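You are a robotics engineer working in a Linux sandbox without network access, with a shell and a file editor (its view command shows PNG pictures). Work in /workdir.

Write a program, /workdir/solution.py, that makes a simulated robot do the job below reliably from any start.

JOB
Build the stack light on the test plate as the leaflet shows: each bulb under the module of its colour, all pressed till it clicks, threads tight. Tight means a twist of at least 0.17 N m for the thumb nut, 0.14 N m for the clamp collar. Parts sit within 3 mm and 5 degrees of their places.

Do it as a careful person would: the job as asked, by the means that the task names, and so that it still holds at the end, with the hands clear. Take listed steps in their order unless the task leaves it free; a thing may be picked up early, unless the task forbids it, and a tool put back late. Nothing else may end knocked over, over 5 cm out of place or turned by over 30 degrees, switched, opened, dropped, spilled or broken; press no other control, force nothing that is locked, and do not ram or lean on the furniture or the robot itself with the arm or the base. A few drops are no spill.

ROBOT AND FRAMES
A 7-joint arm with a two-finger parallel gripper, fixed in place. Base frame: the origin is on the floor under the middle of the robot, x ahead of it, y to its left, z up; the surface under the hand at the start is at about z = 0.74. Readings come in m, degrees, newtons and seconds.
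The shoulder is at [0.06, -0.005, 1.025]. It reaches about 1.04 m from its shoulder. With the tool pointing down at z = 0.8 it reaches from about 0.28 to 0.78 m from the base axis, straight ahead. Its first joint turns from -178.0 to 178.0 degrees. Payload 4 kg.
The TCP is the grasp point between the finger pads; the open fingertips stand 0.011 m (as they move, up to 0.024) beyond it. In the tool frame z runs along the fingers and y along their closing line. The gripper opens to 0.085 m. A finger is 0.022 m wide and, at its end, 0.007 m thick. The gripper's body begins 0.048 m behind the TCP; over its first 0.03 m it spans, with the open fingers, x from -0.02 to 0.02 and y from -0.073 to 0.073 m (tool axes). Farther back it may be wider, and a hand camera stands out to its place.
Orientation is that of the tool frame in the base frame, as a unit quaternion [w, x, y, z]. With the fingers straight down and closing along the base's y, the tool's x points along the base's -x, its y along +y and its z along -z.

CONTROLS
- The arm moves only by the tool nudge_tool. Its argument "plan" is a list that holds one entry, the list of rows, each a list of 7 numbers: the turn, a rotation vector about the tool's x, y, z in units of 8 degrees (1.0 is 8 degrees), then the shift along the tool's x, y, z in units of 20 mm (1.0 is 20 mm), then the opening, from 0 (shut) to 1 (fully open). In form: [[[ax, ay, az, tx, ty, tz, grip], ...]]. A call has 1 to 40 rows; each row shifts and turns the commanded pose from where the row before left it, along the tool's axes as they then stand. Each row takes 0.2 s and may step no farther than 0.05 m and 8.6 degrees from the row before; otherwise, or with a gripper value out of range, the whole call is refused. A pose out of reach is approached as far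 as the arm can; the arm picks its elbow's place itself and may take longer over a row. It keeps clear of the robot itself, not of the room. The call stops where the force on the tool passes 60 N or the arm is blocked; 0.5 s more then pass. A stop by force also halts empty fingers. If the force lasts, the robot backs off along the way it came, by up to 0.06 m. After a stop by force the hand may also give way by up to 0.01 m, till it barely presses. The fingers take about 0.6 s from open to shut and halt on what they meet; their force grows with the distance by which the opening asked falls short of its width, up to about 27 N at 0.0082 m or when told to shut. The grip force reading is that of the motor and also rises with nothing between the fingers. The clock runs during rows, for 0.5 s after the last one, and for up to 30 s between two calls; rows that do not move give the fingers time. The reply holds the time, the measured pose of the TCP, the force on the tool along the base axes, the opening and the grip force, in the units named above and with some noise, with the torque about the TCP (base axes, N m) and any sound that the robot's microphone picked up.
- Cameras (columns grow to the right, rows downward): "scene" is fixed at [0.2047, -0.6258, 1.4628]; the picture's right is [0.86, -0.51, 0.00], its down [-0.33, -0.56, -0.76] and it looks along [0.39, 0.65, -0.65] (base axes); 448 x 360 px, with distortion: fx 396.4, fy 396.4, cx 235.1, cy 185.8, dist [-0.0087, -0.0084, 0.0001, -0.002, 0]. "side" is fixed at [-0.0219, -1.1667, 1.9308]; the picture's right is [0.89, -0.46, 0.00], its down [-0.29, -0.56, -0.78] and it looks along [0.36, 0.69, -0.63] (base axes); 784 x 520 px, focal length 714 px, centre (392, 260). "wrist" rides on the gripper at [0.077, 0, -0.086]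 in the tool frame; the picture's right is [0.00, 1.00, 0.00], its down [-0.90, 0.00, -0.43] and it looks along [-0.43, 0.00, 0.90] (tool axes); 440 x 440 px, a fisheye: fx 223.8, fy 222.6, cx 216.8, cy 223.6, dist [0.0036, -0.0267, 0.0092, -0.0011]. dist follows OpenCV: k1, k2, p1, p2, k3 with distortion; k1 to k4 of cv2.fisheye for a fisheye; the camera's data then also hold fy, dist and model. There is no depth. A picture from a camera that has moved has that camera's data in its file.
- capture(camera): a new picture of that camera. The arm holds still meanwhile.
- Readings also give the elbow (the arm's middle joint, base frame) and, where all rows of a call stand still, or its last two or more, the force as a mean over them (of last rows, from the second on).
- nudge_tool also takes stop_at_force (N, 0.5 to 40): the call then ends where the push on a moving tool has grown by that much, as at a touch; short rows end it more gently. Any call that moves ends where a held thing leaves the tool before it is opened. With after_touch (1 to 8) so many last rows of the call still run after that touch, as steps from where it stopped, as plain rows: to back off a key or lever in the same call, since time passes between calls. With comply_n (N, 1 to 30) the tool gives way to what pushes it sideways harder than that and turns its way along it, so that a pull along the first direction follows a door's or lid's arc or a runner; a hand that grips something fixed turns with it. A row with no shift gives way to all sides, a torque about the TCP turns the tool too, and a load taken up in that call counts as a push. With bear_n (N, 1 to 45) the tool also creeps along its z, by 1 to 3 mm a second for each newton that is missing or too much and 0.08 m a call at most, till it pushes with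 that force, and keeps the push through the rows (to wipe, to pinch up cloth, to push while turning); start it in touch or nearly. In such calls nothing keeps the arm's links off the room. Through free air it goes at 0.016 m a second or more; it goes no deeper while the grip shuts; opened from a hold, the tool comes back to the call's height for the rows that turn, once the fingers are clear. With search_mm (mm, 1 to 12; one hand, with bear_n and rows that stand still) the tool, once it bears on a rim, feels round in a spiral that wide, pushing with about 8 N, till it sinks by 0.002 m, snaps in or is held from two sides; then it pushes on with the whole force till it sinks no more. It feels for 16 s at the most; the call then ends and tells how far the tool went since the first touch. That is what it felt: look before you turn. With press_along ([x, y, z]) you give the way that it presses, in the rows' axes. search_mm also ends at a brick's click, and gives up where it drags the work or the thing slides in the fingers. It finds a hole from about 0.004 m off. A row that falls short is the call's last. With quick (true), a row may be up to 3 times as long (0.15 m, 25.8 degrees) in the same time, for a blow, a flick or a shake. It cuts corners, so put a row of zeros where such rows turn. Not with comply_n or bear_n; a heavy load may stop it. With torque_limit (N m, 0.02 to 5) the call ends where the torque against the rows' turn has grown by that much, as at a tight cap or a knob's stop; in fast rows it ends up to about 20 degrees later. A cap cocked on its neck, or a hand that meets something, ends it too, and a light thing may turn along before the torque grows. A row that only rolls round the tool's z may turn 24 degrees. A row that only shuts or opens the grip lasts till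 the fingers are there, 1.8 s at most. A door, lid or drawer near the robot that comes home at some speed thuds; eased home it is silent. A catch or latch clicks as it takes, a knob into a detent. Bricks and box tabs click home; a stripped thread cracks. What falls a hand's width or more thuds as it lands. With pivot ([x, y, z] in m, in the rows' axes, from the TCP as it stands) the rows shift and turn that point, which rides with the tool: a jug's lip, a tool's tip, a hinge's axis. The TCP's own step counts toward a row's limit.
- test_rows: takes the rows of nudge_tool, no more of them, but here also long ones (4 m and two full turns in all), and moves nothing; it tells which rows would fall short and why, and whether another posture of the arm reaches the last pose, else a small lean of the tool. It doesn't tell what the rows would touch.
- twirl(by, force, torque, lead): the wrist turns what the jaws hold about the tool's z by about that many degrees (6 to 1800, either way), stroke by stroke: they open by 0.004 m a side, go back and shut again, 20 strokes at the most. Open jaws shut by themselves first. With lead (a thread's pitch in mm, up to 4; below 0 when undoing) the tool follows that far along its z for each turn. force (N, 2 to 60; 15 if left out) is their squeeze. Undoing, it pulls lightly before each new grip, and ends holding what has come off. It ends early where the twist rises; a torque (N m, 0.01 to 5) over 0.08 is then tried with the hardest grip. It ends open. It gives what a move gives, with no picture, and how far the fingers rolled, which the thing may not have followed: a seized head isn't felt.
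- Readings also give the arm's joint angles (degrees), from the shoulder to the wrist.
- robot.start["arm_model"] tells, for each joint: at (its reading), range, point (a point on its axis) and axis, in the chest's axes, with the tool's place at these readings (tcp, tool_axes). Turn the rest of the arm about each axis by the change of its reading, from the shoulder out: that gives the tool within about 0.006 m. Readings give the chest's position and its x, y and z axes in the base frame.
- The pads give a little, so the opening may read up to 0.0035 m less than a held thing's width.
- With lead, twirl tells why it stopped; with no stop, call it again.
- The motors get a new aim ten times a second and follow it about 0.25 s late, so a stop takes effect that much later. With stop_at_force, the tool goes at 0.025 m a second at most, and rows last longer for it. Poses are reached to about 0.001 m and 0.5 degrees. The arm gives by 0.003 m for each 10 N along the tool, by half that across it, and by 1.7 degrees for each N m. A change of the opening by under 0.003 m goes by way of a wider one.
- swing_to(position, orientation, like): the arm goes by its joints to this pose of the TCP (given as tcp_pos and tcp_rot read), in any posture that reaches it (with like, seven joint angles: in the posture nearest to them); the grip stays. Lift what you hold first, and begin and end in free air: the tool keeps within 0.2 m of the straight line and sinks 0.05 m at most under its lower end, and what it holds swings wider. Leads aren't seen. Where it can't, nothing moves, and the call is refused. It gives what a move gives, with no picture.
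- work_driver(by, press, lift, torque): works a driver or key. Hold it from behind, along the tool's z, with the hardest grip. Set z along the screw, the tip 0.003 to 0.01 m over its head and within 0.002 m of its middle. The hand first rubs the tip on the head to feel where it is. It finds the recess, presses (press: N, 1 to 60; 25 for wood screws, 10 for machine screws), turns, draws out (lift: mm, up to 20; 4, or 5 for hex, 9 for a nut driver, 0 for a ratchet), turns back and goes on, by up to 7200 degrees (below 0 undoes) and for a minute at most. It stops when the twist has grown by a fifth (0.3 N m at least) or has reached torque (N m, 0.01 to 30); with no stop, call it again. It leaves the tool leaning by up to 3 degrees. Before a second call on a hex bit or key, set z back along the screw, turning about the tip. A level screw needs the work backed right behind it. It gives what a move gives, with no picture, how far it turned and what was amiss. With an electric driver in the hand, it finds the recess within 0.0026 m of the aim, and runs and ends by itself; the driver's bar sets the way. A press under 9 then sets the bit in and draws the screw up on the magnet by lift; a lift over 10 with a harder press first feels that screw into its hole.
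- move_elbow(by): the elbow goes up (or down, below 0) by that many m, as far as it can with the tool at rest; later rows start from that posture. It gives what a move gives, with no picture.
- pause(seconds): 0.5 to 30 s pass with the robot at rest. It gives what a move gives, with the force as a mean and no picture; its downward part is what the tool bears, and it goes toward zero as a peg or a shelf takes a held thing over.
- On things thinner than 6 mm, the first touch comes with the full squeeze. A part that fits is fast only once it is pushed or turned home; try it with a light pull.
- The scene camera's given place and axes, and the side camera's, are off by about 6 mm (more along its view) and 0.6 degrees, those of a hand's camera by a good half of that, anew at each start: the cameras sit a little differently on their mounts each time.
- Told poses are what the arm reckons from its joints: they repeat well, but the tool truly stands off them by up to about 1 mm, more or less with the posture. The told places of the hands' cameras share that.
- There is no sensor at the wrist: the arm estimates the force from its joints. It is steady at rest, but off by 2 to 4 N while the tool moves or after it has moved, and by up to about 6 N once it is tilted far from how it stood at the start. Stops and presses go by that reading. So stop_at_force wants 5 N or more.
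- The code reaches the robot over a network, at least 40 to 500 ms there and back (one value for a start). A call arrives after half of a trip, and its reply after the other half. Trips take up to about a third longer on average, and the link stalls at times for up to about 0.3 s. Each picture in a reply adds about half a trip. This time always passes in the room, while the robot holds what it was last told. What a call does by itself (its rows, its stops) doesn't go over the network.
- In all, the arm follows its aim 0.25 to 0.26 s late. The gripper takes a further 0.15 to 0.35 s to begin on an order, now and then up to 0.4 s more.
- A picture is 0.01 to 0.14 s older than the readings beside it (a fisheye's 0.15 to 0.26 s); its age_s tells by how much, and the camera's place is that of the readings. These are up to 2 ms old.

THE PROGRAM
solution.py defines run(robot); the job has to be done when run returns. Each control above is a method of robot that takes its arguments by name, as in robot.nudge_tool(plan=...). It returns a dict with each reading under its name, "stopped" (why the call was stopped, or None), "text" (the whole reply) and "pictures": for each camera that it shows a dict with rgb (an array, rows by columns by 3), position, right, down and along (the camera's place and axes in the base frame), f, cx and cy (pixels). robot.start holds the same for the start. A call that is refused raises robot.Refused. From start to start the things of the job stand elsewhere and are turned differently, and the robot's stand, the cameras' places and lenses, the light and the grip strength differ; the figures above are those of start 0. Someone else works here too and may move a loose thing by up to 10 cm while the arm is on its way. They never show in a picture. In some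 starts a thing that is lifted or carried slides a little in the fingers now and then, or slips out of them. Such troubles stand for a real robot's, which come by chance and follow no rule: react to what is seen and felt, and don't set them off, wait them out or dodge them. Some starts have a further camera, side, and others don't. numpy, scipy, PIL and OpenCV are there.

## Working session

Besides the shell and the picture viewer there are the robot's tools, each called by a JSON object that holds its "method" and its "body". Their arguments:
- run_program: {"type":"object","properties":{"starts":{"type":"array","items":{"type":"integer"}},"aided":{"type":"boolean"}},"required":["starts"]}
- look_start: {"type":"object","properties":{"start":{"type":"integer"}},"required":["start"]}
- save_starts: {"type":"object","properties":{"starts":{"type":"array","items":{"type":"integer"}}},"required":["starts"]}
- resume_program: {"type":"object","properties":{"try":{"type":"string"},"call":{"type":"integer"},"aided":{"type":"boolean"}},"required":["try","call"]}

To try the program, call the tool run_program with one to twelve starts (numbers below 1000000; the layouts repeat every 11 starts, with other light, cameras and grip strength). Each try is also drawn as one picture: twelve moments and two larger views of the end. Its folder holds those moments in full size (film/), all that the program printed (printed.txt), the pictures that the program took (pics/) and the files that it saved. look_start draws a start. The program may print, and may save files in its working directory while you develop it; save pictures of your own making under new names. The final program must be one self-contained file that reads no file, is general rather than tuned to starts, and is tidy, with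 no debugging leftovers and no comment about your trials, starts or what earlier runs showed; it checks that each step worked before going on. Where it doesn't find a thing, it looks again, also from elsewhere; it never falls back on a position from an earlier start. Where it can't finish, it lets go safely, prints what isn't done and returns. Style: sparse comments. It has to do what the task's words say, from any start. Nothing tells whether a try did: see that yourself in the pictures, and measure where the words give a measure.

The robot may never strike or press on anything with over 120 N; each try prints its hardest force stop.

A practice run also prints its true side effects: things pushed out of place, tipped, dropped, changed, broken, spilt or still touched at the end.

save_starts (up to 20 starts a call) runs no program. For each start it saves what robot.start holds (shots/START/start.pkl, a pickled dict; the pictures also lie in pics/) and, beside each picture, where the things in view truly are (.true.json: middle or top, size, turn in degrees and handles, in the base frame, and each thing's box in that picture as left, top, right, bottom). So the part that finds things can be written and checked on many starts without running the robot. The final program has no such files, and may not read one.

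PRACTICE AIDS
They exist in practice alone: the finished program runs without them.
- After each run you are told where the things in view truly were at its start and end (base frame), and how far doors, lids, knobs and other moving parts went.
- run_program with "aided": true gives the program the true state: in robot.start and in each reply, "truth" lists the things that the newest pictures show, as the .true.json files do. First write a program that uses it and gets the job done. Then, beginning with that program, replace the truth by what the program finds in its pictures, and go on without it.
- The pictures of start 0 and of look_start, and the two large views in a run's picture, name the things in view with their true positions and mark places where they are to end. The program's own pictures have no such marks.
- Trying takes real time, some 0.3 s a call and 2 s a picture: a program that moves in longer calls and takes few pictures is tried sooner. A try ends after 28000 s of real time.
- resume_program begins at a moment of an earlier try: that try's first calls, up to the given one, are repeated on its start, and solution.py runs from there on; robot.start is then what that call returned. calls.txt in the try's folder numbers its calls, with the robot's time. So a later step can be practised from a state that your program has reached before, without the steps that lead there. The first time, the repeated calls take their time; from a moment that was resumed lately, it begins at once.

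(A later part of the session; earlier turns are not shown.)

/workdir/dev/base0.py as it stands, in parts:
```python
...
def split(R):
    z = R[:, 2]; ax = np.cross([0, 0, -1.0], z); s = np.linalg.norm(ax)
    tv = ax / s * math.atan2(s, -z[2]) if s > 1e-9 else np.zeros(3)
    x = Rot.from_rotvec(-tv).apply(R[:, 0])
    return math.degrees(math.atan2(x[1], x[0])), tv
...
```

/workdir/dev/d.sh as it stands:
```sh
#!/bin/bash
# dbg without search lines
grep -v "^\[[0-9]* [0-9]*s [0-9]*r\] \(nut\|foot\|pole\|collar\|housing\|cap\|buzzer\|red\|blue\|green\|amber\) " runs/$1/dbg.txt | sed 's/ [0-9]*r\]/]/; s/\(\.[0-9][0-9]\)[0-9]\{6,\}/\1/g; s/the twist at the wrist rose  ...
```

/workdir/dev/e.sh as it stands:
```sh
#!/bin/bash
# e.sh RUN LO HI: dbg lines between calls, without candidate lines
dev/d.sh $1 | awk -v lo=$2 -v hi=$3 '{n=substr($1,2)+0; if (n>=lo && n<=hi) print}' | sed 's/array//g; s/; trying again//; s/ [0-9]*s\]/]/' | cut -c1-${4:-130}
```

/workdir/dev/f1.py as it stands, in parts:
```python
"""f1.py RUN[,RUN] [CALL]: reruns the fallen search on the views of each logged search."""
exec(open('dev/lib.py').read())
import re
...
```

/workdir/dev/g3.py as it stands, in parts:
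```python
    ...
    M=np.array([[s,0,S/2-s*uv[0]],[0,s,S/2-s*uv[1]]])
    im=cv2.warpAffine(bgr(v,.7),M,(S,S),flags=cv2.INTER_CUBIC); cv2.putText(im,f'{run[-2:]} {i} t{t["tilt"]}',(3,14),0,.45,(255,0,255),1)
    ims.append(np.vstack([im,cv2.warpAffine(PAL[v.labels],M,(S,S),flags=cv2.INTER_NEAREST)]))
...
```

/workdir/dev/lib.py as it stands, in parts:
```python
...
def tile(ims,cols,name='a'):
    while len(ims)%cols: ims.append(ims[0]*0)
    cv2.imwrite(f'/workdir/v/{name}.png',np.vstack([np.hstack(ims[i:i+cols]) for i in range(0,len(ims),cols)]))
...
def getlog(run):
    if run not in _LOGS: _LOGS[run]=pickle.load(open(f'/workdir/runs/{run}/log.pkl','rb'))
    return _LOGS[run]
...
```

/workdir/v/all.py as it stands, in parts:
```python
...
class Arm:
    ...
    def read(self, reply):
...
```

View /workdir/v/a.png

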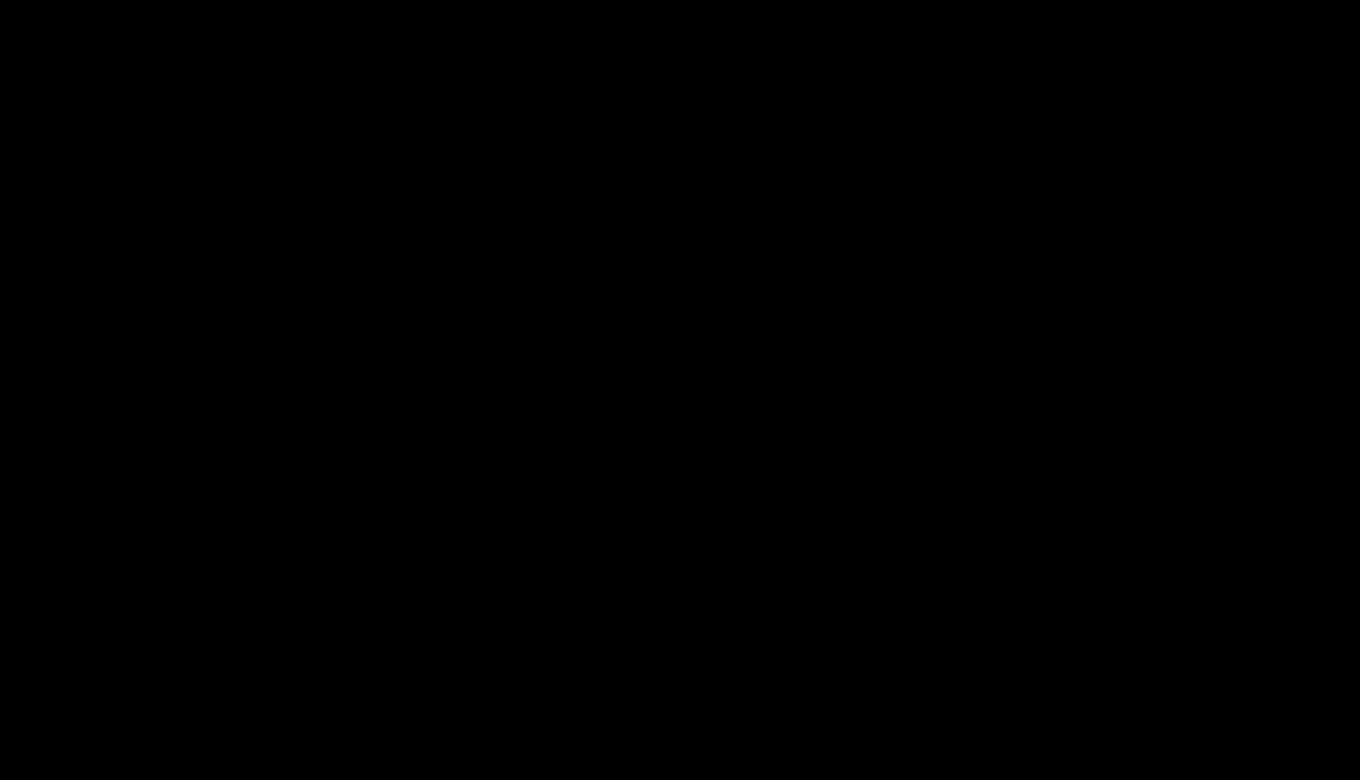

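```bash
cd /workdir && python - <<'E'
import cv2, numpy as np
ims=[cv2.imread(f'shots/{k}/pics/000_scene.png') for k in range(11)]
ims.append(ims[0]*0)
ims=[cv2.resize(i,(400,320)) for i in ims]
cv2.imwrite('v/a.png',np.vstack([np.hstack(ims[i:i+4]) for i in range(0,12,4)]))
E
```

```text
(no output)
```

View /workdir/v/a.png

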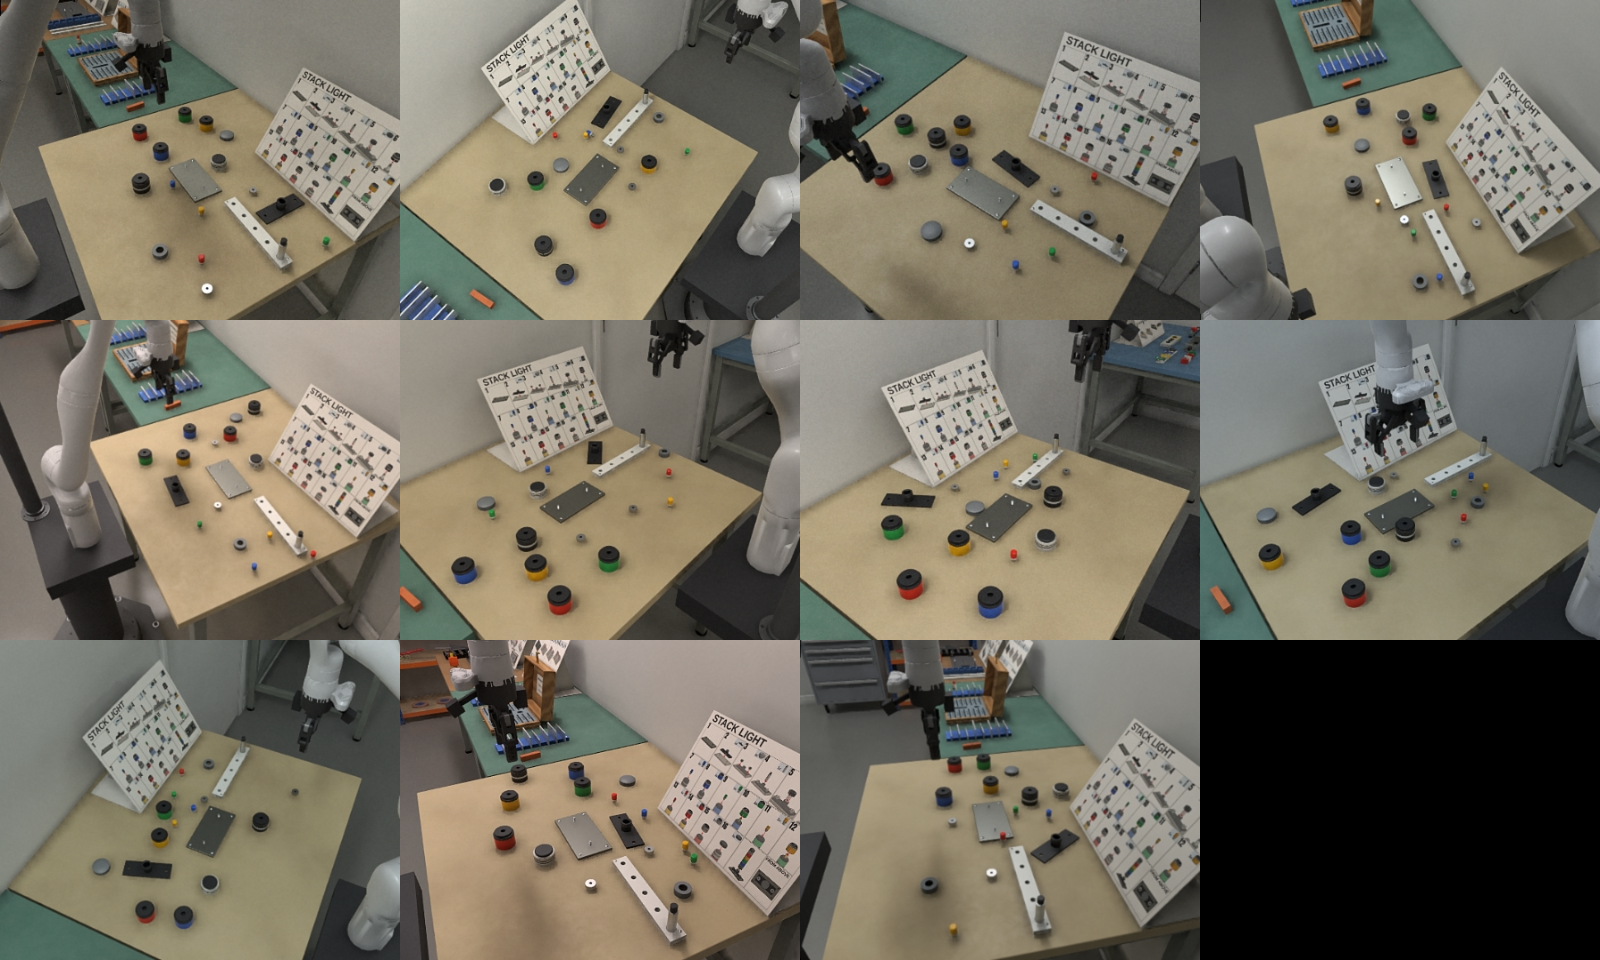

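{"method": "run_program", "body": {"starts": [44,45,46,47,48,49,50,51,52,53,54], "aided": true}}

```text
start 44: the program ran to its end; ended at 1062 s after 346 calls; force stops 0; side effects: none; picture: runs/019_start44/film.png
truly, at the start (base frame, m): tower foot middle [0.705, -0.152, 0.756], turned -178.0 degrees; thumb nut middle [0.408, -0.264, 0.747], turned 65.0 degrees; thumb nut middle [0.676, -0.063, 0.747], turned 4.0 degrees; tower pole middle [0.598, -0.28, 0.781], turned -90.0 degrees; clamp collar middle [0.361, -0.119, 0.747], turned -130.0 degrees; terminal housing middle [0.41, 0.116, 0.761], turned -143.0 degrees; led bulb middle [0.486, 0.068, 0.755], turned 5.0 degrees; light module middle [0.521, 0.225, 0.761], turned -83.0 degrees; led bulb middle [0.719, -0.305, 0.755], turned 50.0 degrees; light module middle [0.688, 0.379, 0.761], turned 61.0 degrees; led bulb middle [0.507, -0.063, 0.755], turned -126.0 degrees; light module middle [0.726, 0.288, 0.761], turned 160.0 degrees; led bulb middle [0.433, -0.195, 0.755], turned 63.0 degrees; light module middle [0.504, 0.358, 0.761], turned -150.0 degrees; buzzer middle [0.655, 0.09, 0.756], turned 78.0 degrees; top cap middle [0.76, 0.206, 0.749], turned 167.0 degrees
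truly, at the end (base frame, m): tower foot middle [0.559, 0.069, 0.764], turned -90.0 degrees; thumb nut middle [0.558, 0.124, 0.761], turned 82.0 degrees; thumb nut middle [0.558, 0.016, 0.761], turned -7.0 degrees; tower pole middle [0.559, 0.069, 0.791], turned -60.0 degrees; clamp collar middle [0.559, 0.069, 0.778], turned -100.0 degrees; terminal housing middle [0.559, 0.069, 0.835], turned -159.0 degrees; led bulb middle [0.559, 0.069, 0.862], turned -26.0 degrees; light module middle [0.559, 0.069, 0.871], turned -90.0 degrees; led bulb middle [0.559, 0.069, 0.898], turned 80.0 degrees; light module middle [0.559, 0.069, 0.907], turned 31.0 degrees; led bulb middle [0.559, 0.069, 0.934], turned -112.0 degrees; light module middle [0.559, 0.069, 0.943], turned 145.0 degrees; led bulb middle [0.559, 0.069, 0.971], turned 93.0 degrees; light module middle [0.559, 0.069, 0.98], turned 179.0 degrees; buzzer middle [0.559, 0.069, 1.011], turned 78.0 degrees; top cap middle [0.559, 0.069, 1.03], turned 152.0 degrees
the blue module has been moved; trying again
the blue module slipped out of the fingers; trying again
the stack light is built
real 1516 calls 347

start 45: the program ran to its end; ended at 1180 s after 337 calls; force stops 0; side effects: none; picture: runs/019_start45/film.png
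truly, at the start (base frame, m): tower foot middle [0.684, -0.121, 0.756], turned 98.0 degrees; thumb nut middle [0.55, -0.019, 0.747], turned 63.0 degrees; thumb nut middle [0.44, 0.07, 0.747], turned -96.0 degrees; tower pole middle [0.598, -0.23, 0.781], turned -90.0 degrees; clamp collar middle [0.525, -0.206, 0.747], turned -8.0 degrees; terminal housing middle [0.525, 0.38, 0.761], turned 84.0 degrees; led bulb middle [0.668, -0.011, 0.747], turned 90.0 degrees; light module middle [0.423, 0.407, 0.761], turned -61.0 degrees; led bulb middle [0.371, -0.138, 0.755], turned -142.0 degrees; light module middle [0.684, 0.235, 0.761], turned -118.0 degrees; led bulb middle [0.671, 0.009, 0.755], turned -144.0 degrees; light module middle [0.442, -0.023, 0.761], turned 138.0 degrees; led bulb middle [0.75, 0.07, 0.755], turned 56.0 degrees; light module middle [0.454, 0.221, 0.761], turned 100.0 degrees; buzzer middle [0.766, 0.321, 0.756], turned 24.0 degrees; top cap middle [0.666, 0.142, 0.749], turned -178.0 degrees
truly, at the end (base frame, m): tower foot middle [0.559, 0.121, 0.764], turned 90.0 degrees; thumb nut middle [0.558, 0.174, 0.761], turned 47.0 degrees; thumb nut middle [0.558, 0.066, 0.761], turned -128.0 degrees; tower pole middle [0.559, 0.121, 0.791], turned -60.0 degrees; clamp collar middle [0.559, 0.121, 0.778], turned 37.0 degrees; terminal housing middle [0.559, 0.121, 0.835], turned 54.0 degrees; led bulb middle [0.686, -0.01, 0.748], turned 179.0 degrees; light module middle [0.423, 0.407, 0.761], turned -61.0 degrees; led bulb middle [0.371, -0.138, 0.755], turned -142.0 degrees; light module middle [0.684, 0.235, 0.761], turned -118.0 degrees; led bulb middle [0.688, -0.084, 0.755], turned -62.0 degrees; light module middle [0.442,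 -0.023, 0.761], turned 138.0 degrees; led bulb middle [0.75, 0.07, 0.755], turned 56.0 degrees; light module middle [0.454, 0.221, 0.761], turned 100.0 degrees; buzzer middle [0.766, 0.321, 0.756], turned 24.0 degrees; top cap middle [0.666, 0.142, 0.749], turned -178.0 degrees
the blue bulb is not as it was seen before; trying again
the blue bulb is not as it was seen before; trying again
the blue bulb is not as it was seen before; trying again
the blue bulb is not as it was seen before; trying again
the blue bulb is not as it was seen before; trying again
the blue bulb is not as it was seen before; trying again
the blue bulb is not as it was seen before; trying again
the blue bulb is not as it was seen before; trying again
the blue bulb is not as it was seen before; trying again
the blue bulb is not as it was seen before; trying again
stopped: the blue bulb could not be fitted
not done: the blue bulb is not fitted; the blue module is not fitted; the green bulb is not fitted; the green module is not fitted; the amber bulb is not fitted; the amber module is not fitted; the red bulb is not fitted; the red module is not fitted; the buzzer is not fitted; the cap is not fitted
real 1492 calls 338

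start 46: the program ran to its end; ended at 1176 s after 267 calls; force stops 0; side effects: tower housing on the floor; picture: runs/019_start46/film.png
truly, at the start (base frame, m): tower foot middle [0.772, 0.048, 0.756], turned -99.0 degrees; thumb nut middle [0.521, 0.001, 0.747], turned -80.0 degrees; thumb nut middle [0.767, -0.077, 0.747], turned 138.0 degrees; tower pole middle [0.698, -0.28, 0.781], turned -90.0 degrees; clamp collar middle [0.74, -0.186, 0.747], turned 91.0 degrees; terminal housing middle [0.722, 0.283, 0.761], turned 55.0 degrees; led bulb middle [0.536, -0.118, 0.755], turned -124.0 degrees; light module middle [0.71, 0.191, 0.761], turned -3.0 degrees; led bulb middle [0.61, -0.167, 0.755], turned 131.0 degrees; light module middle [0.708, 0.398, 0.761], turned 86.0 degrees; led bulb middle [0.605, -0.038, 0.755], turned 79.0 degrees; light module middle [0.802, 0.257, 0.761], turned -90.0 degrees; led bulb middle [0.856, -0.141, 0.755], turned -11.0 degrees; light module middle [0.543, 0.312, 0.761], turned 41.0 degrees; buzzer middle [0.624, 0.261, 0.756], turned -89.0 degrees; top cap middle [0.496, 0.097, 0.749], turned 5.0 degrees
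truly, at the end (base frame, m): tower foot middle [0.659, 0.069, 0.764], turned -90.0 degrees; thumb nut middle [0.658, 0.016, 0.761], turned -156.0 degrees; thumb nut middle [0.658, 0.124, 0.761], turned 124.0 degrees; tower pole middle [0.659, 0.069, 0.791], turned -44.0 degrees; clamp collar middle [0.659, 0.069, 0.778], turned 92.0 degrees; terminal housing middle [-0.033, 0.265, 0.024], turned -100.0 degrees; led bulb middle [0.536, -0.118, 0.755], turned -124.0 degrees; light module middle [0.71, 0.191, 0.761], turned -3.0 degrees; led bulb middle [0.61, -0.167, 0.755], turned 131.0 degrees; light module middle [0.708, 0.398, 0.761], turned 86.0 degrees; led bulb middle [0.605, -0.038, 0.755], turned 79.0 degrees; light module middle [0.802, 0.257, 0.761], turned -90.0 degrees; led bulb middle [0.856, -0.141, 0.755], turned -11.0 degrees; light module middle [0.543, 0.312, 0.761], turned 41.0 degrees; buzzer middle [0.624, 0.261, 0.756], turned -89.0 degrees; top cap middle [0.477, 0.107, 0.749], turned -16.0 degrees
the nut has been moved; trying again
the housing slipped out of the fingers; trying again
stopped: the housing was not found
not done: the housing is not fitted; the blue bulb is not fitted; the blue module is not fitted; the green bulb is not fitted; the green module is not fitted; the amber bulb is not fitted; the amber module is not fitted; the red bulb is not fitted; the red module is not fitted; the buzzer is not fitted; the cap is not fitted
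real 1900 calls 268

start 47: the program ran to its end; ended at 1293 s after 460 calls; force stops 0; side effects: none; picture: runs/019_start47/film.png
truly, at the start (base frame, m): tower foot middle [0.718, -0.112, 0.756], turned -99.0 degrees; thumb nut middle [0.576, -0.209, 0.747], turned -77.0 degrees; thumb nut middle [0.758, -0.294, 0.747], turned -91.0 degrees; tower pole middle [0.648, -0.43, 0.781], turned -90.0 degrees; clamp collar middle [0.548, -0.383, 0.747], turned -13.0 degrees; terminal housing middle [0.478, -0.051, 0.761], turned -141.0 degrees; led bulb middle [0.595, -0.395, 0.755], turned 8.0 degrees; light module middle [0.608, 0.25, 0.761], turned 170.0 degrees; led bulb middle [0.583, -0.259, 0.755], turned 33.0 degrees; light module middle [0.811, 0.137, 0.761], turned -18.0 degrees; led bulb middle [0.525, -0.133, 0.755], turned -63.0 degrees; light module middle [0.483, 0.212, 0.761], turned -50.0 degrees; led bulb middle [0.699, -0.223, 0.755], turned -33.0 degrees; light module middle [0.705, 0.063, 0.761], turned 178.0 degrees; buzzer middle [0.72, 0.152, 0.756], turned -110.0 degrees; top cap middle [0.551, 0.095, 0.749], turned -93.0 degrees
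truly, at the end (base frame, m): tower foot middle [0.609, -0.081, 0.764], turned -90.0 degrees; thumb nut middle [0.608, -0.134, 0.761], turned 150.0 degrees; thumb nut middle [0.608, -0.026, 0.761], turned -97.0 degrees; tower pole middle [0.609, -0.081, 0.791], turned -59.0 degrees; clamp collar middle [0.609, -0.081, 0.778], turned 17.0 degrees; terminal housing middle [0.609, -0.081, 0.835], turned -150.0 degrees; led bulb middle [0.609, -0.081, 0.862], turned 38.0 degrees; light module middle [0.609, -0.081, 0.871], turned 140.0 degrees; led bulb middle [0.609, -0.081, 0.898], turned 45.0 degrees; light module middle [0.609, -0.081, 0.907], turned -33.0 degrees; led bulb middle [0.609, -0.081, 0.934], turned -48.0 degrees; light module middle [0.609, -0.081, 0.943], turned -80.0 degrees; led bulb middle [0.609, -0.081, 0.971], turned -18.0 degrees; light module middle [0.609, -0.081, 0.98], turned 163.0 degrees; buzzer middle [0.609, -0.081, 1.011], turned -125.0 degrees; top cap middle [0.609, -0.081, 1.03], turned -108.0 degrees
the nut slipped out of the fingers; trying again
the nut slipped out of the fingers; trying again
the housing has been moved; trying again
the amber bulb slipped out of the fingers; trying again
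the stack light is built
real 1791 calls 461

start 48: the program ran to its end; ended at 970 s after 320 calls; force stops 0; side effects: none; picture: runs/019_start48/film.png
truly, at the start (base frame, m): tower foot middle [0.377, 0.05, 0.756], turned -96.0 degrees; thumb nut middle [0.601, 0.202, 0.747], turned 60.0 degrees; thumb nut middle [0.465, -0.079, 0.747], turned -1.0 degrees; tower pole middle [0.598, -0.33, 0.781], turned -90.0 degrees; clamp collar middle [0.454, -0.243, 0.747], turned 112.0 degrees; terminal housing middle [0.837, 0.315, 0.761], turned -147.0 degrees; led bulb middle [0.446, -0.337, 0.755], turned -173.0 degrees; light module middle [0.543, 0.295, 0.761], turned 59.0 degrees; led bulb middle [0.377, -0.13, 0.755], turned 12.0 degrees; light module middle [0.342, 0.235, 0.761], turned 174.0 degrees; led bulb middle [0.544, -0.262, 0.755], turned -45.0 degrees; light module middle [0.459, 0.17, 0.761], turned -126.0 degrees; led bulb middle [0.617, -0.377, 0.755], turned 107.0 degrees; light module middle [0.67, 0.212, 0.761], turned 44.0 degrees; buzzer middle [0.679, 0.042, 0.756], turned 176.0 degrees; top cap middle [0.748, 0.303, 0.749], turned -86.0 degrees
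truly, at the end (base frame, m): tower foot middle [0.559, 0.019, 0.764], turned -90.0 degrees; thumb nut middle [0.558, -0.034, 0.761], turned 15.0 degrees; thumb nut middle [0.558, 0.074, 0.761], turned -3.0 degrees; tower pole middle [0.559, 0.019, 0.791], turned -60.0 degrees; clamp collar middle [0.559, 0.019, 0.778], turned 140.0 degrees; terminal housing middle [0.559, 0.019, 0.835], turned -147.0 degrees; led bulb middle [0.559, 0.019, 0.862], turned -128.0 degrees; light module middle [0.559, 0.019, 0.871], turned 29.0 degrees; led bulb middle [0.559, 0.019, 0.898], turned 42.0 degrees; light module middle [0.559, 0.019, 0.907], turned 144.0 degrees; led bulb middle [0.559, 0.019, 0.934], turned -8.0 degrees; light module middle [0.559, 0.019, 0.943], turned -141.0 degrees; led bulb middle [0.559, 0.019, 0.971], turned 167.0 degrees; light module middle [0.559, 0.019, 0.98], turned 25.0 degrees; buzzer middle [0.559, 0.019, 1.011], turned 162.0 degrees; top cap middle [0.559, 0.019, 1.03], turned -102.0 degrees
the stack light is built
real 1276 calls 321

start 49: the program ran to its end; ended at 1380 s after 508 calls; force stops 0; side effects: none; picture: runs/019_start49/film.png
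truly, at the start (base frame, m): tower foot middle [0.697, -0.054, 0.756], turned 134.0 degrees; thumb nut middle [0.428, 0.261, 0.747], turned 71.0 degrees; thumb nut middle [0.408, 0.086, 0.747], turned -50.0 degrees; tower pole middle [0.598, -0.18, 0.781], turned -90.0 degrees; clamp collar middle [0.522, -0.204, 0.747], turned 171.0 degrees; terminal housing middle [0.515, 0.362, 0.761], turned 44.0 degrees; led bulb middle [0.713, 0.134, 0.755], turned 146.0 degrees; light module middle [0.537, 0.52, 0.761], turned -80.0 degrees; led bulb middle [0.659, 0.367, 0.755], turned 47.0 degrees; light module middle [0.323, 0.27, 0.761], turned -165.0 degrees; led bulb middle [0.346, 0.001, 0.755], turned -26.0 degrees; light module middle [0.425, 0.403, 0.761], turned -47.0 degrees; led bulb middle [0.433, -0.109, 0.755], turned 116.0 degrees; light module middle [0.318, 0.424, 0.761], turned 67.0 degrees; buzzer middle [0.657, 0.216, 0.756], turned 40.0 degrees; top cap middle [0.723, 0.348, 0.749], turned -109.0 degrees
truly, at the end (base frame, m): tower foot middle [0.558, 0.17, 0.764], turned 89.0 degrees; thumb nut middle [0.558, 0.116, 0.761], turned 32.0 degrees; thumb nut middle [0.558, 0.224, 0.761], turned -69.0 degrees; tower pole middle [0.558, 0.17, 0.791], turned -45.0 degrees; clamp collar middle [0.558, 0.17, 0.778], turned -142.0 degrees; terminal housing middle [0.558, 0.17, 0.835], turned 28.0 degrees; led bulb middle [0.558, 0.17, 0.862], turned 146.0 degrees; light module middle [0.558, 0.17, 0.871], turned -110.0 degrees; led bulb middle [0.558, 0.17, 0.898], turned 32.0 degrees; light module middle [0.558, 0.17, 0.907], turned 164.0 degrees; led bulb middle [0.558, 0.17, 0.934], turned 164.0 degrees; light module middle [0.558, 0.17, 0.943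], turned -78.0 degrees; led bulb middle [0.558, 0.17, 0.971], turned 146.0 degrees; light module middle [0.558, 0.17, 0.98], turned 39.0 degrees; buzzer middle [0.558, 0.17, 1.011], turned 40.0 degrees; top cap middle [0.558, 0.17, 1.03], turned -127.0 degrees
the foot slid in the fingers; trying again
the foot slid in the fingers; trying again
the collar slid in the fingers; trying again
the collar slid in the fingers; trying again
the amber bulb slipped out of the fingers; trying again
the red module slipped out of the fingers; trying again
the red module slid in the fingers; trying again
the cap slipped out of the fingers; trying again
the stack light is built
real 2007 calls 509

start 50: the program ran to its end; ended at 1217 s after 391 calls; force stops 0; side effects: none; picture: runs/019_start50/film.png
truly, at the start (base frame, m): tower foot middle [0.799, 0.261, 0.756], turned 31.0 degrees; thumb nut middle [0.731, 0.15, 0.747], turned -25.0 degrees; thumb nut middle [0.516, -0.105, 0.747], turned -73.0 degrees; tower pole middle [0.598, -0.18, 0.781], turned -90.0 degrees; clamp collar middle [0.561, 0.001, 0.747], turned 35.0 degrees; terminal housing middle [0.48, 0.039, 0.761], turned 107.0 degrees; led bulb middle [0.667, 0.044, 0.755], turned -163.0 degrees; light module middle [0.409, 0.404, 0.761], turned -57.0 degrees; led bulb middle [0.628, -0.107, 0.755], turned -32.0 degrees; light module middle [0.732, 0.369, 0.761], turned 130.0 degrees; led bulb middle [0.68, -0.023, 0.755], turned 118.0 degrees; light module middle [0.568, 0.316, 0.761], turned 99.0 degrees; led bulb middle [0.444, 0.274, 0.755], turned -22.0 degrees; light module middle [0.569, 0.465, 0.761], turned 114.0 degrees; buzzer middle [0.413, 0.188, 0.756], turned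 -113.0 degrees; top cap middle [0.629, 0.186, 0.749], turned 32.0 degrees
truly, at the end (base frame, m): tower foot middle [0.559, 0.171, 0.764], turned 90.0 degrees; thumb nut middle [0.558, 0.116, 0.761], turned -83.0 degrees; thumb nut middle [0.558, 0.224, 0.761], turned -68.0 degrees; tower pole middle [0.559, 0.171, 0.791], turned -45.0 degrees; clamp collar middle [0.559, 0.171, 0.778], turned 50.0 degrees; terminal housing middle [0.559, 0.171, 0.835], turned -7.0 degrees; led bulb middle [0.559, 0.171, 0.862], turned -148.0 degrees; light module middle [0.559, 0.171, 0.871], turned -87.0 degrees; led bulb middle [0.559, 0.171, 0.898], turned -2.0 degrees; light module middle [0.559, 0.171, 0.907], turned 115.0 degrees; led bulb middle [0.559, 0.171, 0.934], turned 133.0 degrees; light module middle [0.559, 0.171, 0.943], turned 84.0 degrees; led bulb middle [0.559, 0.171, 0.971], turned -37.0 degrees; light module middle [0.559, 0.171, 0.98], turned 83.0 degrees; buzzer middle [0.559, 0.171, 1.011], turned -128.0 degrees; top cap middle [0.559, 0.171, 1.03], turned 106.0 degrees
the housing slipped out of the fingers; trying again
the stack light is built
real 1605 calls 392

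start 51: the program ran to its end; ended at 1803 s after 596 calls; force stops 0; side effects: none; picture: runs/019_start51/film.png
truly, at the start (base frame, m): tower foot middle [0.737, 0.274, 0.756], turned 102.0 degrees; thumb nut middle [0.376, 0.084, 0.747], turned -12.0 degrees; thumb nut middle [0.686, 0.049, 0.747], turned 167.0 degrees; tower pole middle [0.598, -0.23, 0.781], turned -90.0 degrees; clamp collar middle [0.45, -0.064, 0.747], turned 12.0 degrees; terminal housing middle [0.479, 0.16, 0.761], turned 2.0 degrees; led bulb middle [0.535, -0.119, 0.755], turned -142.0 degrees; light module middle [0.553, 0.272, 0.761], turned -33.0 degrees; led bulb middle [0.507, -0.029, 0.755], turned 53.0 degrees; light module middle [0.427, 0.271, 0.761], turned 47.0 degrees; led bulb middle [0.473, -0.115, 0.755], turned 175.0 degrees; light module middle [0.598, 0.46, 0.761], turned 176.0 degrees; led bulb middle [0.42, 0.017, 0.755], turned 178.0 degrees; light module middle [0.395, 0.358, 0.761], turned 40.0 degrees; buzzer middle [0.673, 0.118, 0.756], turned -68.0 degrees; top cap middle [0.753, 0.412, 0.749], turned -118.0 degrees
truly, at the end (base frame, m): tower foot middle [0.558, 0.12, 0.764], turned 89.0 degrees; thumb nut middle [0.558, 0.066, 0.761], turned 15.0 degrees; thumb nut middle [0.558, 0.174, 0.761], turned -149.0 degrees; tower pole middle [0.558, 0.12, 0.791], turned -61.0 degrees; clamp collar middle [0.558, 0.12, 0.778], turned 42.0 degrees; terminal housing middle [0.558, 0.12, 0.835], turned 2.0 degrees; led bulb middle [0.558, 0.12, 0.862], turned 29.0 degrees; light module middle [0.558, 0.12, 0.871], turned -48.0 degrees; led bulb middle [0.558, 0.12, 0.898], turned 68.0 degrees; light module middle [0.558,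 0.12, 0.907], turned 16.0 degrees; led bulb middle [0.558, 0.12, 0.934], turned -154.0 degrees; light module middle [0.558, 0.12, 0.943], turned -161.0 degrees; led bulb middle [0.558, 0.12, 0.971], turned -167.0 degrees; light module middle [0.558, 0.12, 0.98], turned 9.0 degrees; buzzer middle [0.558, 0.12, 1.011], turned -63.0 degrees; top cap middle [0.558, 0.12, 1.03], turned -134.0 degrees
the foot slipped out of the fingers; trying again
the nut slipped out of the fingers; trying again
the nut slipped out of the fingers; trying again
the grip on the nut failed; trying again
the blue bulb slipped out of the fingers; trying again
the amber module slipped out of the fingers; trying again
the red module slid in the fingers; trying again
the buzzer is not as it was seen before; trying again
the stack light is built
real 2489 calls 597

start 52: the program ran to its end; ended at 1281 s after 402 calls; force stops 0; side effects: none; picture: runs/019_start52/film.png
truly, at the start (base frame, m): tower foot middle [0.667, 0.07, 0.756], turned 19.0 degrees; thumb nut middle [0.373, -0.377, 0.747], turned -58.0 degrees; thumb nut middle [0.628, -0.228, 0.747], turned 0.0 degrees; tower pole middle [0.598, -0.48, 0.781], turned -90.0 degrees; clamp collar middle [0.681, -0.377, 0.747], turned -29.0 degrees; terminal housing middle [0.431, -0.21, 0.761], turned 124.0 degrees; led bulb middle [0.64, -0.175, 0.755], turned 109.0 degrees; light module middle [0.504, 0.162, 0.761], turned -33.0 degrees; led bulb middle [0.721, -0.199, 0.755], turned 2.0 degrees; light module middle [0.72, -0.131, 0.761], turned 98.0 degrees; led bulb middle [0.666, -0.098, 0.755], turned 102.0 degrees; light module middle [0.682, -0.033, 0.761], turned -84.0 degrees; led bulb middle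 [0.744, -0.298, 0.755], turned -33.0 degrees; light module middle [0.602, 0.191, 0.761], turned 144.0 degrees; buzzer middle [0.483, 0.045, 0.756], turned -125.0 degrees; top cap middle [0.791, 0.118, 0.749], turned 91.0 degrees
truly, at the end (base frame, m): tower foot middle [0.559, -0.13, 0.764], turned -90.0 degrees; thumb nut middle [0.558, -0.076, 0.761], turned -39.0 degrees; thumb nut middle [0.558, -0.184, 0.761], turned 30.0 degrees; tower pole middle [0.559, -0.13, 0.791], turned -60.0 degrees; clamp collar middle [0.559, -0.13, 0.778], turned -9.0 degrees; terminal housing middle [0.559, -0.13, 0.835], turned 140.0 degrees; led bulb middle [0.559, -0.13, 0.862], turned 109.0 degrees; light module middle [0.559, -0.13, 0.871], turned -122.0 degrees; led bulb middle [0.559, -0.13, 0.898], turned 1.0 degrees; light module middle [0.559, -0.13, 0.907], turned 97.0 degrees; led bulb middle [0.559, -0.13, 0.934], turned 102.0 degrees; light module middle [0.559, -0.13, 0.943], turned -99.0 degrees; led bulb middle [0.559, -0.13, 0.971], turned -19.0 degrees; light module middle [0.559, -0.13, 0.98], turned 113.0 degrees; buzzer middle [0.559, -0.13, 1.011], turned -141.0 degrees; top cap middle [0.559, -0.13, 1.03], turned 61.0 degrees
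the blue module slipped out of the fingers; trying again
the stack light is built
real 1681 calls 403

start 53: the program ran to its end; ended at 2155 s after 677 calls; force stops 0; side effects: none; picture: runs/019_start53/film.png
truly, at the start (base frame, m): tower foot middle [0.667, 0.137, 0.756], turned -98.0 degrees; thumb nut middle [0.676, 0.036, 0.747], turned 81.0 degrees; thumb nut middle [0.507, -0.005, 0.747], turned 40.0 degrees; tower pole middle [0.598, -0.18, 0.781], turned -90.0 degrees; clamp collar middle [0.677, -0.104, 0.747], turned -162.0 degrees; terminal housing middle [0.488, 0.521, 0.761], turned 126.0 degrees; led bulb middle [0.735, 0.162, 0.755], turned 56.0 degrees; light module middle [0.656, 0.458, 0.761], turned -68.0 degrees; led bulb middle [0.748, -0.044, 0.755], turned 62.0 degrees; light module middle [0.638, 0.36, 0.761], turned -163.0 degrees; led bulb middle [0.756, 0.003, 0.755], turned 153.0 degrees; light module middle [0.427, 0.382, 0.761], turned 163.0 degrees; led bulb middle [0.697, 0.269, 0.755], turned -117.0 degrees; light module middle [0.374, 0.223, 0.761], turned 29.0 degrees; buzzer middle [0.445, 0.125, 0.756], turned -178.0 degrees; top cap middle [0.783, 0.351, 0.749], turned 103.0 degrees
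truly, at the end (base frame, m): tower foot middle [0.559, 0.171, 0.764], turned -90.0 degrees; thumb nut middle [0.558, 0.116, 0.761], turned 67.0 degrees; thumb nut middle [0.558, 0.224, 0.761], turned 133.0 degrees; tower pole middle [0.623, 0.14, 0.753], turned -92.0 degrees; clamp collar middle [0.559, 0.171, 0.778], turned -129.0 degrees; terminal housing middle [0.56, 0.171, 0.806], turned 94.0 degrees; led bulb middle [0.735, 0.162, 0.755], turned 56.0 degrees; light module middle [0.656, 0.458, 0.761], turned -68.0 degrees; led bulb middle [0.748, -0.044, 0.755], turned 62.0 degrees; light module middle [0.638, 0.36, 0.761], turned -163.0 degrees; led bulb middle [0.756, 0.003, 0.755], turned 153.0 degrees; light module middle [0.427, 0.382, 0.761], turned 163.0 degrees; led bulb middle [0.697, 0.269, 0.755], turned -117.0 degrees; light module middle [0.374, 0.223, 0.761], turned 29.0 degrees; buzzer middle [0.445, 0.125, 0.756], turned -178.0 degrees; top cap middle [0.783, 0.351, 0.749], turned 103.0 degrees
the nut slipped out of the fingers; trying again
the collar slipped out of the fingers; trying again
the collar slipped out of the fingers; trying again
the housing is not on its seat; trying again
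the housing is not on its seat; trying again
the housing is not on its seat; trying again
the housing is not on its seat; trying again
the housing is not on its seat; trying again
the housing is not on its seat; trying again
the housing is not on its seat; trying again
the housing is not on its seat; trying again
the housing is not on its seat; trying again
the housing is not on its seat; trying again
stopped: the housing could not be fitted
not done: the housing is not fitted; the blue bulb is not fitted; the blue module is not fitted; the green bulb is not fitted; the green module is not fitted; the amber bulb is not fitted; the amber module is not fitted; the red bulb is not fitted; the red module is not fitted; the buzzer is not fitted; the cap is not fitted
real 3639 calls 678

start 54: the program ran to its end; ended at 1224 s after 366 calls; force stops 0; side effects: tower buzzer on the floor; picture: runs/019_start54/film.png
truly, at the start (base frame, m): tower foot middle [0.751, 0.035, 0.756], turned 32.0 degrees; thumb nut middle [0.501, 0.179, 0.747], turned 84.0 degrees; thumb nut middle [0.575, -0.035, 0.747], turned -142.0 degrees; tower pole middle [0.648, -0.18, 0.781], turned -90.0 degrees; clamp collar middle [0.435, -0.041, 0.747], turned 170.0 degrees; terminal housing middle [0.735, 0.243, 0.761], turned -76.0 degrees; led bulb middle [0.766, 0.15, 0.755], turned 91.0 degrees; light module middle [0.485, 0.293, 0.761], turned -37.0 degrees; led bulb middle [0.679, 0.184, 0.755], turned -27.0 degrees; light module middle [0.631, 0.485, 0.761], turned 163.0 degrees; led bulb middle [0.48, -0.174, 0.755], turned -123.0 degrees; light module middle [0.631, 0.329, 0.761], turned 66.0 degrees; led bulb middle [0.623, 0.078, 0.755], turned 92.0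 degrees; light module middle [0.531, 0.486, 0.761], turned 75.0 degrees; buzzer middle [0.838, 0.26, 0.756], turned 0.0 degrees; top cap middle [0.718, 0.425, 0.749], turned -41.0 degrees
truly, at the end (base frame, m): tower foot middle [0.609, 0.17, 0.764], turned 90.0 degrees; thumb nut middle [0.608, 0.116, 0.761], turned 41.0 degrees; thumb nut middle [0.608, 0.224, 0.761], turned -139.0 degrees; tower pole middle [0.609, 0.17, 0.791], turned -60.0 degrees; clamp collar middle [0.609, 0.17, 0.778], turned -159.0 degrees; terminal housing middle [0.609, 0.17, 0.835], turned -77.0 degrees; led bulb middle [0.609, 0.17, 0.862], turned 91.0 degrees; light module middle [0.609, 0.17, 0.871], turned -52.0 degrees; led bulb middle [0.609, 0.17, 0.898], turned -27.0 degrees; light module middle [0.609, 0.17, 0.907], turned 133.0 degrees; led bulb middle [0.609, 0.17, 0.934], turned -78.0 degrees; light module middle [0.609, 0.17, 0.943], turned 51.0 degrees; led bulb middle [0.609, 0.17, 0.971], turned -163.0 degrees; light module middle [0.609, 0.17, 0.98], turned 45.0 degrees; buzzer middle [1.028, 0.459, 0.024], turned 68.0 degrees; top cap middle [0.718, 0.425, 0.749], turned -41.0 degrees
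the buzzer slipped out of the fingers; trying again
stopped: the buzzer was not found
not done: the buzzer is not fitted; the cap is not fitted
real 1939 calls 367
```

```bash
cd /workdir && python dev/u7.py 019 2>&1 | cut -c1-900
```

```text
== 019_start44
   blue module@174: g0* <176 blue module has been moved> [0 1.15] g0* DROP <194 blue module slipped out> [0 1.16] g0*
== 019_start45
    [blue bulb 90 1.1]
   blue bulb@159: g0(amber bulb) [amber bulb 0 1.18] g0 [90 1.16] g-40 <202 blue bulb is not as it was seen before> [90 1.19] g-40 <214 blue bulb is not as it was seen before> [90 1.14] g-40 <226 blue bulb is not as it was seen before> [90 1.16] g-40 <238 blue bulb is not as it was seen before> [90 1.14] g-40 <250 blue bulb is not as it was seen before> [90 1.15] g-40 <262 blue bulb is not as it was seen before> [90 1.19] g-40 <274 blue bulb is not as it was seen before> [90 1.14] g-40 <286 blue bulb is not as it was seen before> [90 1.11] [90 1.25] g-40 <309 blue bulb is not as it was seen before> [90 1.16] [90 1.2] g-40 <334 blue bulb is not as it was seen before> <335 stopped: blue bulb could not be fitted> <337 not done: blue bulb is not fitted; blue modul>
== 019_start46
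   nut@44: g0* <49 nut has been moved> [0 1.16] g0*
   nut@85: g8 [0 1.22] g0*
   housing@180: g8* DROP <195 housing slipped out> [13 0.29 !208 true 90 e1046] [cap 0 1.29] [none] [cap 0 1.06] [90 0.22 !226 true 90 e1051] [90 0.25 !238 true 90 e1047] [81 0.17 !250 true 90 e1039] [0 0.3 !264 true 90 e1035] <264 stopped: housing was not found> <267 not done: housing is not fitted; blue bulb is>
== 019_start47
   nut@43: g0* DROP <58 nut slipped out> [180 1.09] g-40 <83 nut slipped out> [180 1.23] g-40 [90 0.89] g-40 [0 1.24] g0*
   nut@162: g15 [0 1.19] g0*
   housing@253: g0* <256 housing has been moved> [0 1.17] g0*
   amber bulb@340: g0* DROP <355 amber bulb slipped out> [0 0.86] g0*
== 019_start48
== 019_start49
   foot@28: g0* <48 foot slid in fingers> [0 1.12] g0* <68 foot slid in fingers> [0 1.09] g0*
   collar@165: g0* <175 collar slid in fingers> [0 1.21] g0* <195 collar slid in fingers> [0 1.2] g0*
   amber bulb@311: g0* DROP <324 amber bulb slipped out> [90 1.17] g-40 [0 1.18] g0*
   red module@398: g0* DROP <410 red module slipped out> [1 1.1] g0* <425 red module slid in fingers> [0 1.06] g0*
   cap@468: g8* DROP <482 cap slipped out> [0 0.75] g0*
== 019_start50
   housing@144: g0* DROP <158 housing slipped out> [180 1.27] [180 1.18] g-40 [90 1.14] g-40 [0 1.15] g0*
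== 019_start51
   foot@27: g8* <37 foot slipped out> [0 1.12] g8*
   nut@58: g0* DROP <72 nut slipped out> [0 1.27] g0*
   nut@115: g0* <126 nut slipped out> [180 1.13] g0 [180 1.18] g-40 <165 grip on nut failed> [180 1.13] g-40 [90 0.87] g-40 [0 1.25] g0*
   blue bulb@302: g0* DROP <316 blue bulb slipped out> [90 1.1] g0 [90 1.06] g-40 [0 1.17] g0*
   amber module@438: g8* DROP <452 amber module slipped out> [24 0.89] g0 [0 1.16] g0*
   red module@515: g0* <525 red module slid in fingers> [0 1.15] g0*
   buzzer@552: g0* <557 buzzer is not as it was seen before> [0 1.13] g8*
== 019_start52
   collar@121: g8 [0 1.19] g0*
   blue module@198: g0* DROP <210 blue module slipped out> [89 1.01] g0 [90 1.04] g-40 [0 1.13] g0*
== 019_start53
   nut@73: g0* DROP <87 nut slipped out> [91 0.66] [90 0.71] g-10 [90 0.88] g-40 [2 1.22] g0*
   collar@196: g0* DROP <211 collar slipped out> [25 0.73] g0 <232 collar slipped out> [90 0.84] g0 [90 0.86] g-40 [0 1.21] g0*
   housing@315: g0* <343 housing is not on its seat> [0 0.84] g0* <381 housing is not on its seat> [0 0.86] g0* <416 housing is not on its seat> [0 0.93] g0* <451 housing is not on its seat> [0 0.95] g0* <490 housing is not on its seat> [0 0.91] g0* <526 housing is not on its seat> [0 0.92] g0* <561 housing is not on its seat> [0 0.92] g0* <600 housing is not on its seat> [0 0.9] g0* <640 housing is not on its seat> [0 0.88] g0* <675 housing is not on its seat> <675 stopped: housing could not be fitted> <677 not done: housing is not fitted; blue bulb is>
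== 019_start54
   buzzer@286: g22* DROP <301 buzzer slipped out> [90 0.29 !314 true 90 e1039] [90 0.19 !326 true 90 e1068] [90 0.36 !338 true 90 e1037] [162 0.22 !351 true 90 e1037] [180 0.2 !363 true 90 e1047] <363 stopped: buzzer was not found> <366 not done: buzzer is not fitted; cap is not fi>
```

```bash
cd /workdir && dev/e.sh 019_start45 159 216; echo; dev/e.sh 019_start53 196 345
```

```text
[159] shows housing 0.88 0.7
[159] ===== blue bulb
[159] grip amber bulb False -90 0
[162] sight amber bulb [0.3 0.2 0. ] 0.82 0.41
[164] sight amber bulb [-0.3 0.3 0. ] 0.81 0.48
[166] hold [-0.2 0.4 21.4] 0.49 0.0148
[170] put down True [ 0.1 -0. -0.4]
[178] found amber bulb 1.18 (([ 0.6884, -0.0838, 0.755 ]), ([0., 0., 1.]))
[178] grip blue bulb False 1 0
[181] sight blue bulb [-0.1 0.2 0. ] 0.79 0.97
[183] sight blue bulb [-0.2 -0.1 0. ] 0.63 0.97
[185] hold [-0.2 0.1 19.2] 0.57 0.0148
[189] put down True [-0.1 -0.2 -0.5]
[197] found blue bulb 1.16 (([ 0.6863, -0.0097, 0.7474]), ([ 0., -1., 0.]))
[197] grip blue bulb False -88 -40
[200] sight blue bulb [0.2 0.7 0. ] 0.82 0.96
[202] sight blue bulb [-1. 0. 0.] 0.0 None
[202] PRINT the blue bulb is not as it was seen before
[209] found blue bulb 1.19 (([ 0.6863, -0.0096, 0.7474]), ([-0.02, -1. , 0. ]))
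[209] grip blue bulb False -89 -40
[212] sight blue bulb [-0. 0.5 0. ] 0.84 0.98
[214] sight blue bulb [-1. 0. 0.] 0.0 None
[214] PRINT the blue bulb is not as it was seen before

[196] shows pole 0.83 0.71
[196] ===== collar
[196] grip collar True 0 0
[199] sight collar [-0.7 0.3 0. ] 0.76 0.94
[201] sight collar [-0.3 -0.1 0. ] 0.65 0.97
[204] hold [-0. -0.3 18.7] 0.71 0.038
[206] DROP collar [-1. -2. 6.] [-0. 0. 0.]
[211] PRINT the collar slipped out of the fingers
[223] found collar 0.73 (([0.5588, 0.172 , 0.807 ]), ([ 0.21, -0.36, 0.91]))
[223] grip collar False 0 0
[225] sight collar [-0.1 -0.1 0. ] 0.79 0.67
[227] sight collar [-0.3 -0.2 0. ] 0.73 0.54
[229] hold [-0.3 2.9 22.2] 0.3 0.0348
[230] heard pop
[232] PRINT the collar slipped out of the fingers
[244] found collar 0.84 (([0.6329, 0.1225, 0.7587]), ([ 0.99, -0.17, 0. ]))
[244] grip collar False -22 0
[246] sight collar [ 0.2 -0.3 0. ] 0.64 0.57
[248] sight collar [-0.4 0.4 0. ] 0.49 0.82
[250] hold [-0.7 -0.2 11.4] 0.53 0.0369
[254] put down True [ 0.6 -0.1 -0.1]
[263] found collar 0.86 (([0.69 , 0.0887, 0.7587]), ([ 0.14, -0.99, 0. ]))
[263] grip collar False -89 -40
[266] sight collar [-0.5 1.4 0. ] 0.79 0.06
[268] sight collar [-0.3 0.4 0. ] 0.67 0.02
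[270] hold [-5.4 -0.1 23.1] 0.62 0.0372
[274] put down True [-0.2 -0.3 -3. ]
[285] found collar 1.21 (([0.6877, 0.089 , 0.7475]), ([0., 0., 1.]))
[285] grip collar True 0 0
[288] sight collar [-0. 0. 0.] 0.82 0.96
[290] sight collar [-0.5 -0.3 0. ] 0.82 0.95
[293] hold [-0.1 -0.3 18.9] 0.89 0.038
[296] in hand [0.13 0.01 0. ] 0.85 0.038
[296] stack foot [ 0.2 -0.11 0. ] 0.46 1.0
[299] gap 5.3 [0.5 0.5]
[301] gap 0.2 [-1.5 0.2]
[302] twirl 930.0 2.58 31.7 0.0568
[305] twirl TIGHT 141.0 2.98 30.2 0.0568
[308] twirl TIGHT 2.0 2.98 30.4 0.0572
[311] twirl TIGHT 2.0 2.99 29.7 0.0568
[315] shows collar 1.0 0.93
[315] ===== housing
[315] grip housing True 0 0
[318] sight housing [-0.2 -0.7 0. ] 0.64 0.82
[320] sight housing [-0.1 0.1 0. ] 0.59 0.73
[322] hold [ 0.3 -0.3 18.5] 0.62 0.0484
[325] in hand [ 0.04 -0.04 0. ] 0.65 0.0484
[325] stack foot [ 1. -0.5 0. ] 0.83 1.0
[327] gap -20.4 [-1.6 1.1]
[327] gap -20.4 [-1.6 1.1]
[329] regrip
[336] shows housing 0.13 0.22
[339] shows housing 0.12 0.17
[341] shows housing 0.24 0.26
[343] shows housing 0.54 0.22
[343] PRINT the housing is not on its seat
```

```bash
cd /workdir && cat > dev/g4.py <<'E'
"""g4.py RUN:CALL ...: whole wrist pictures"""
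exec(open('dev/lib.py').read())
ims=[]
for a in sys.argv[1:]:
    run,i=a.split(':'); log=getlog(run); i=int(i)
    while 'tcp_pos' in log[i][1]: i-=1
    im=((log[i][1]['pictures']['wrist']['rgb'][...,::-1]/255.)**.75*255).astype(np.uint8).copy(); cv2.putText(im,f'{run[-2:]} {i}',(3,14),0,.5,(255,0,255),1); ims.append(im)
tile(ims,min(len(ims),3))
E
python dev/g4.py 019_start45:202 019_start45:214 019_start45:226
```

```text
(no output)
```

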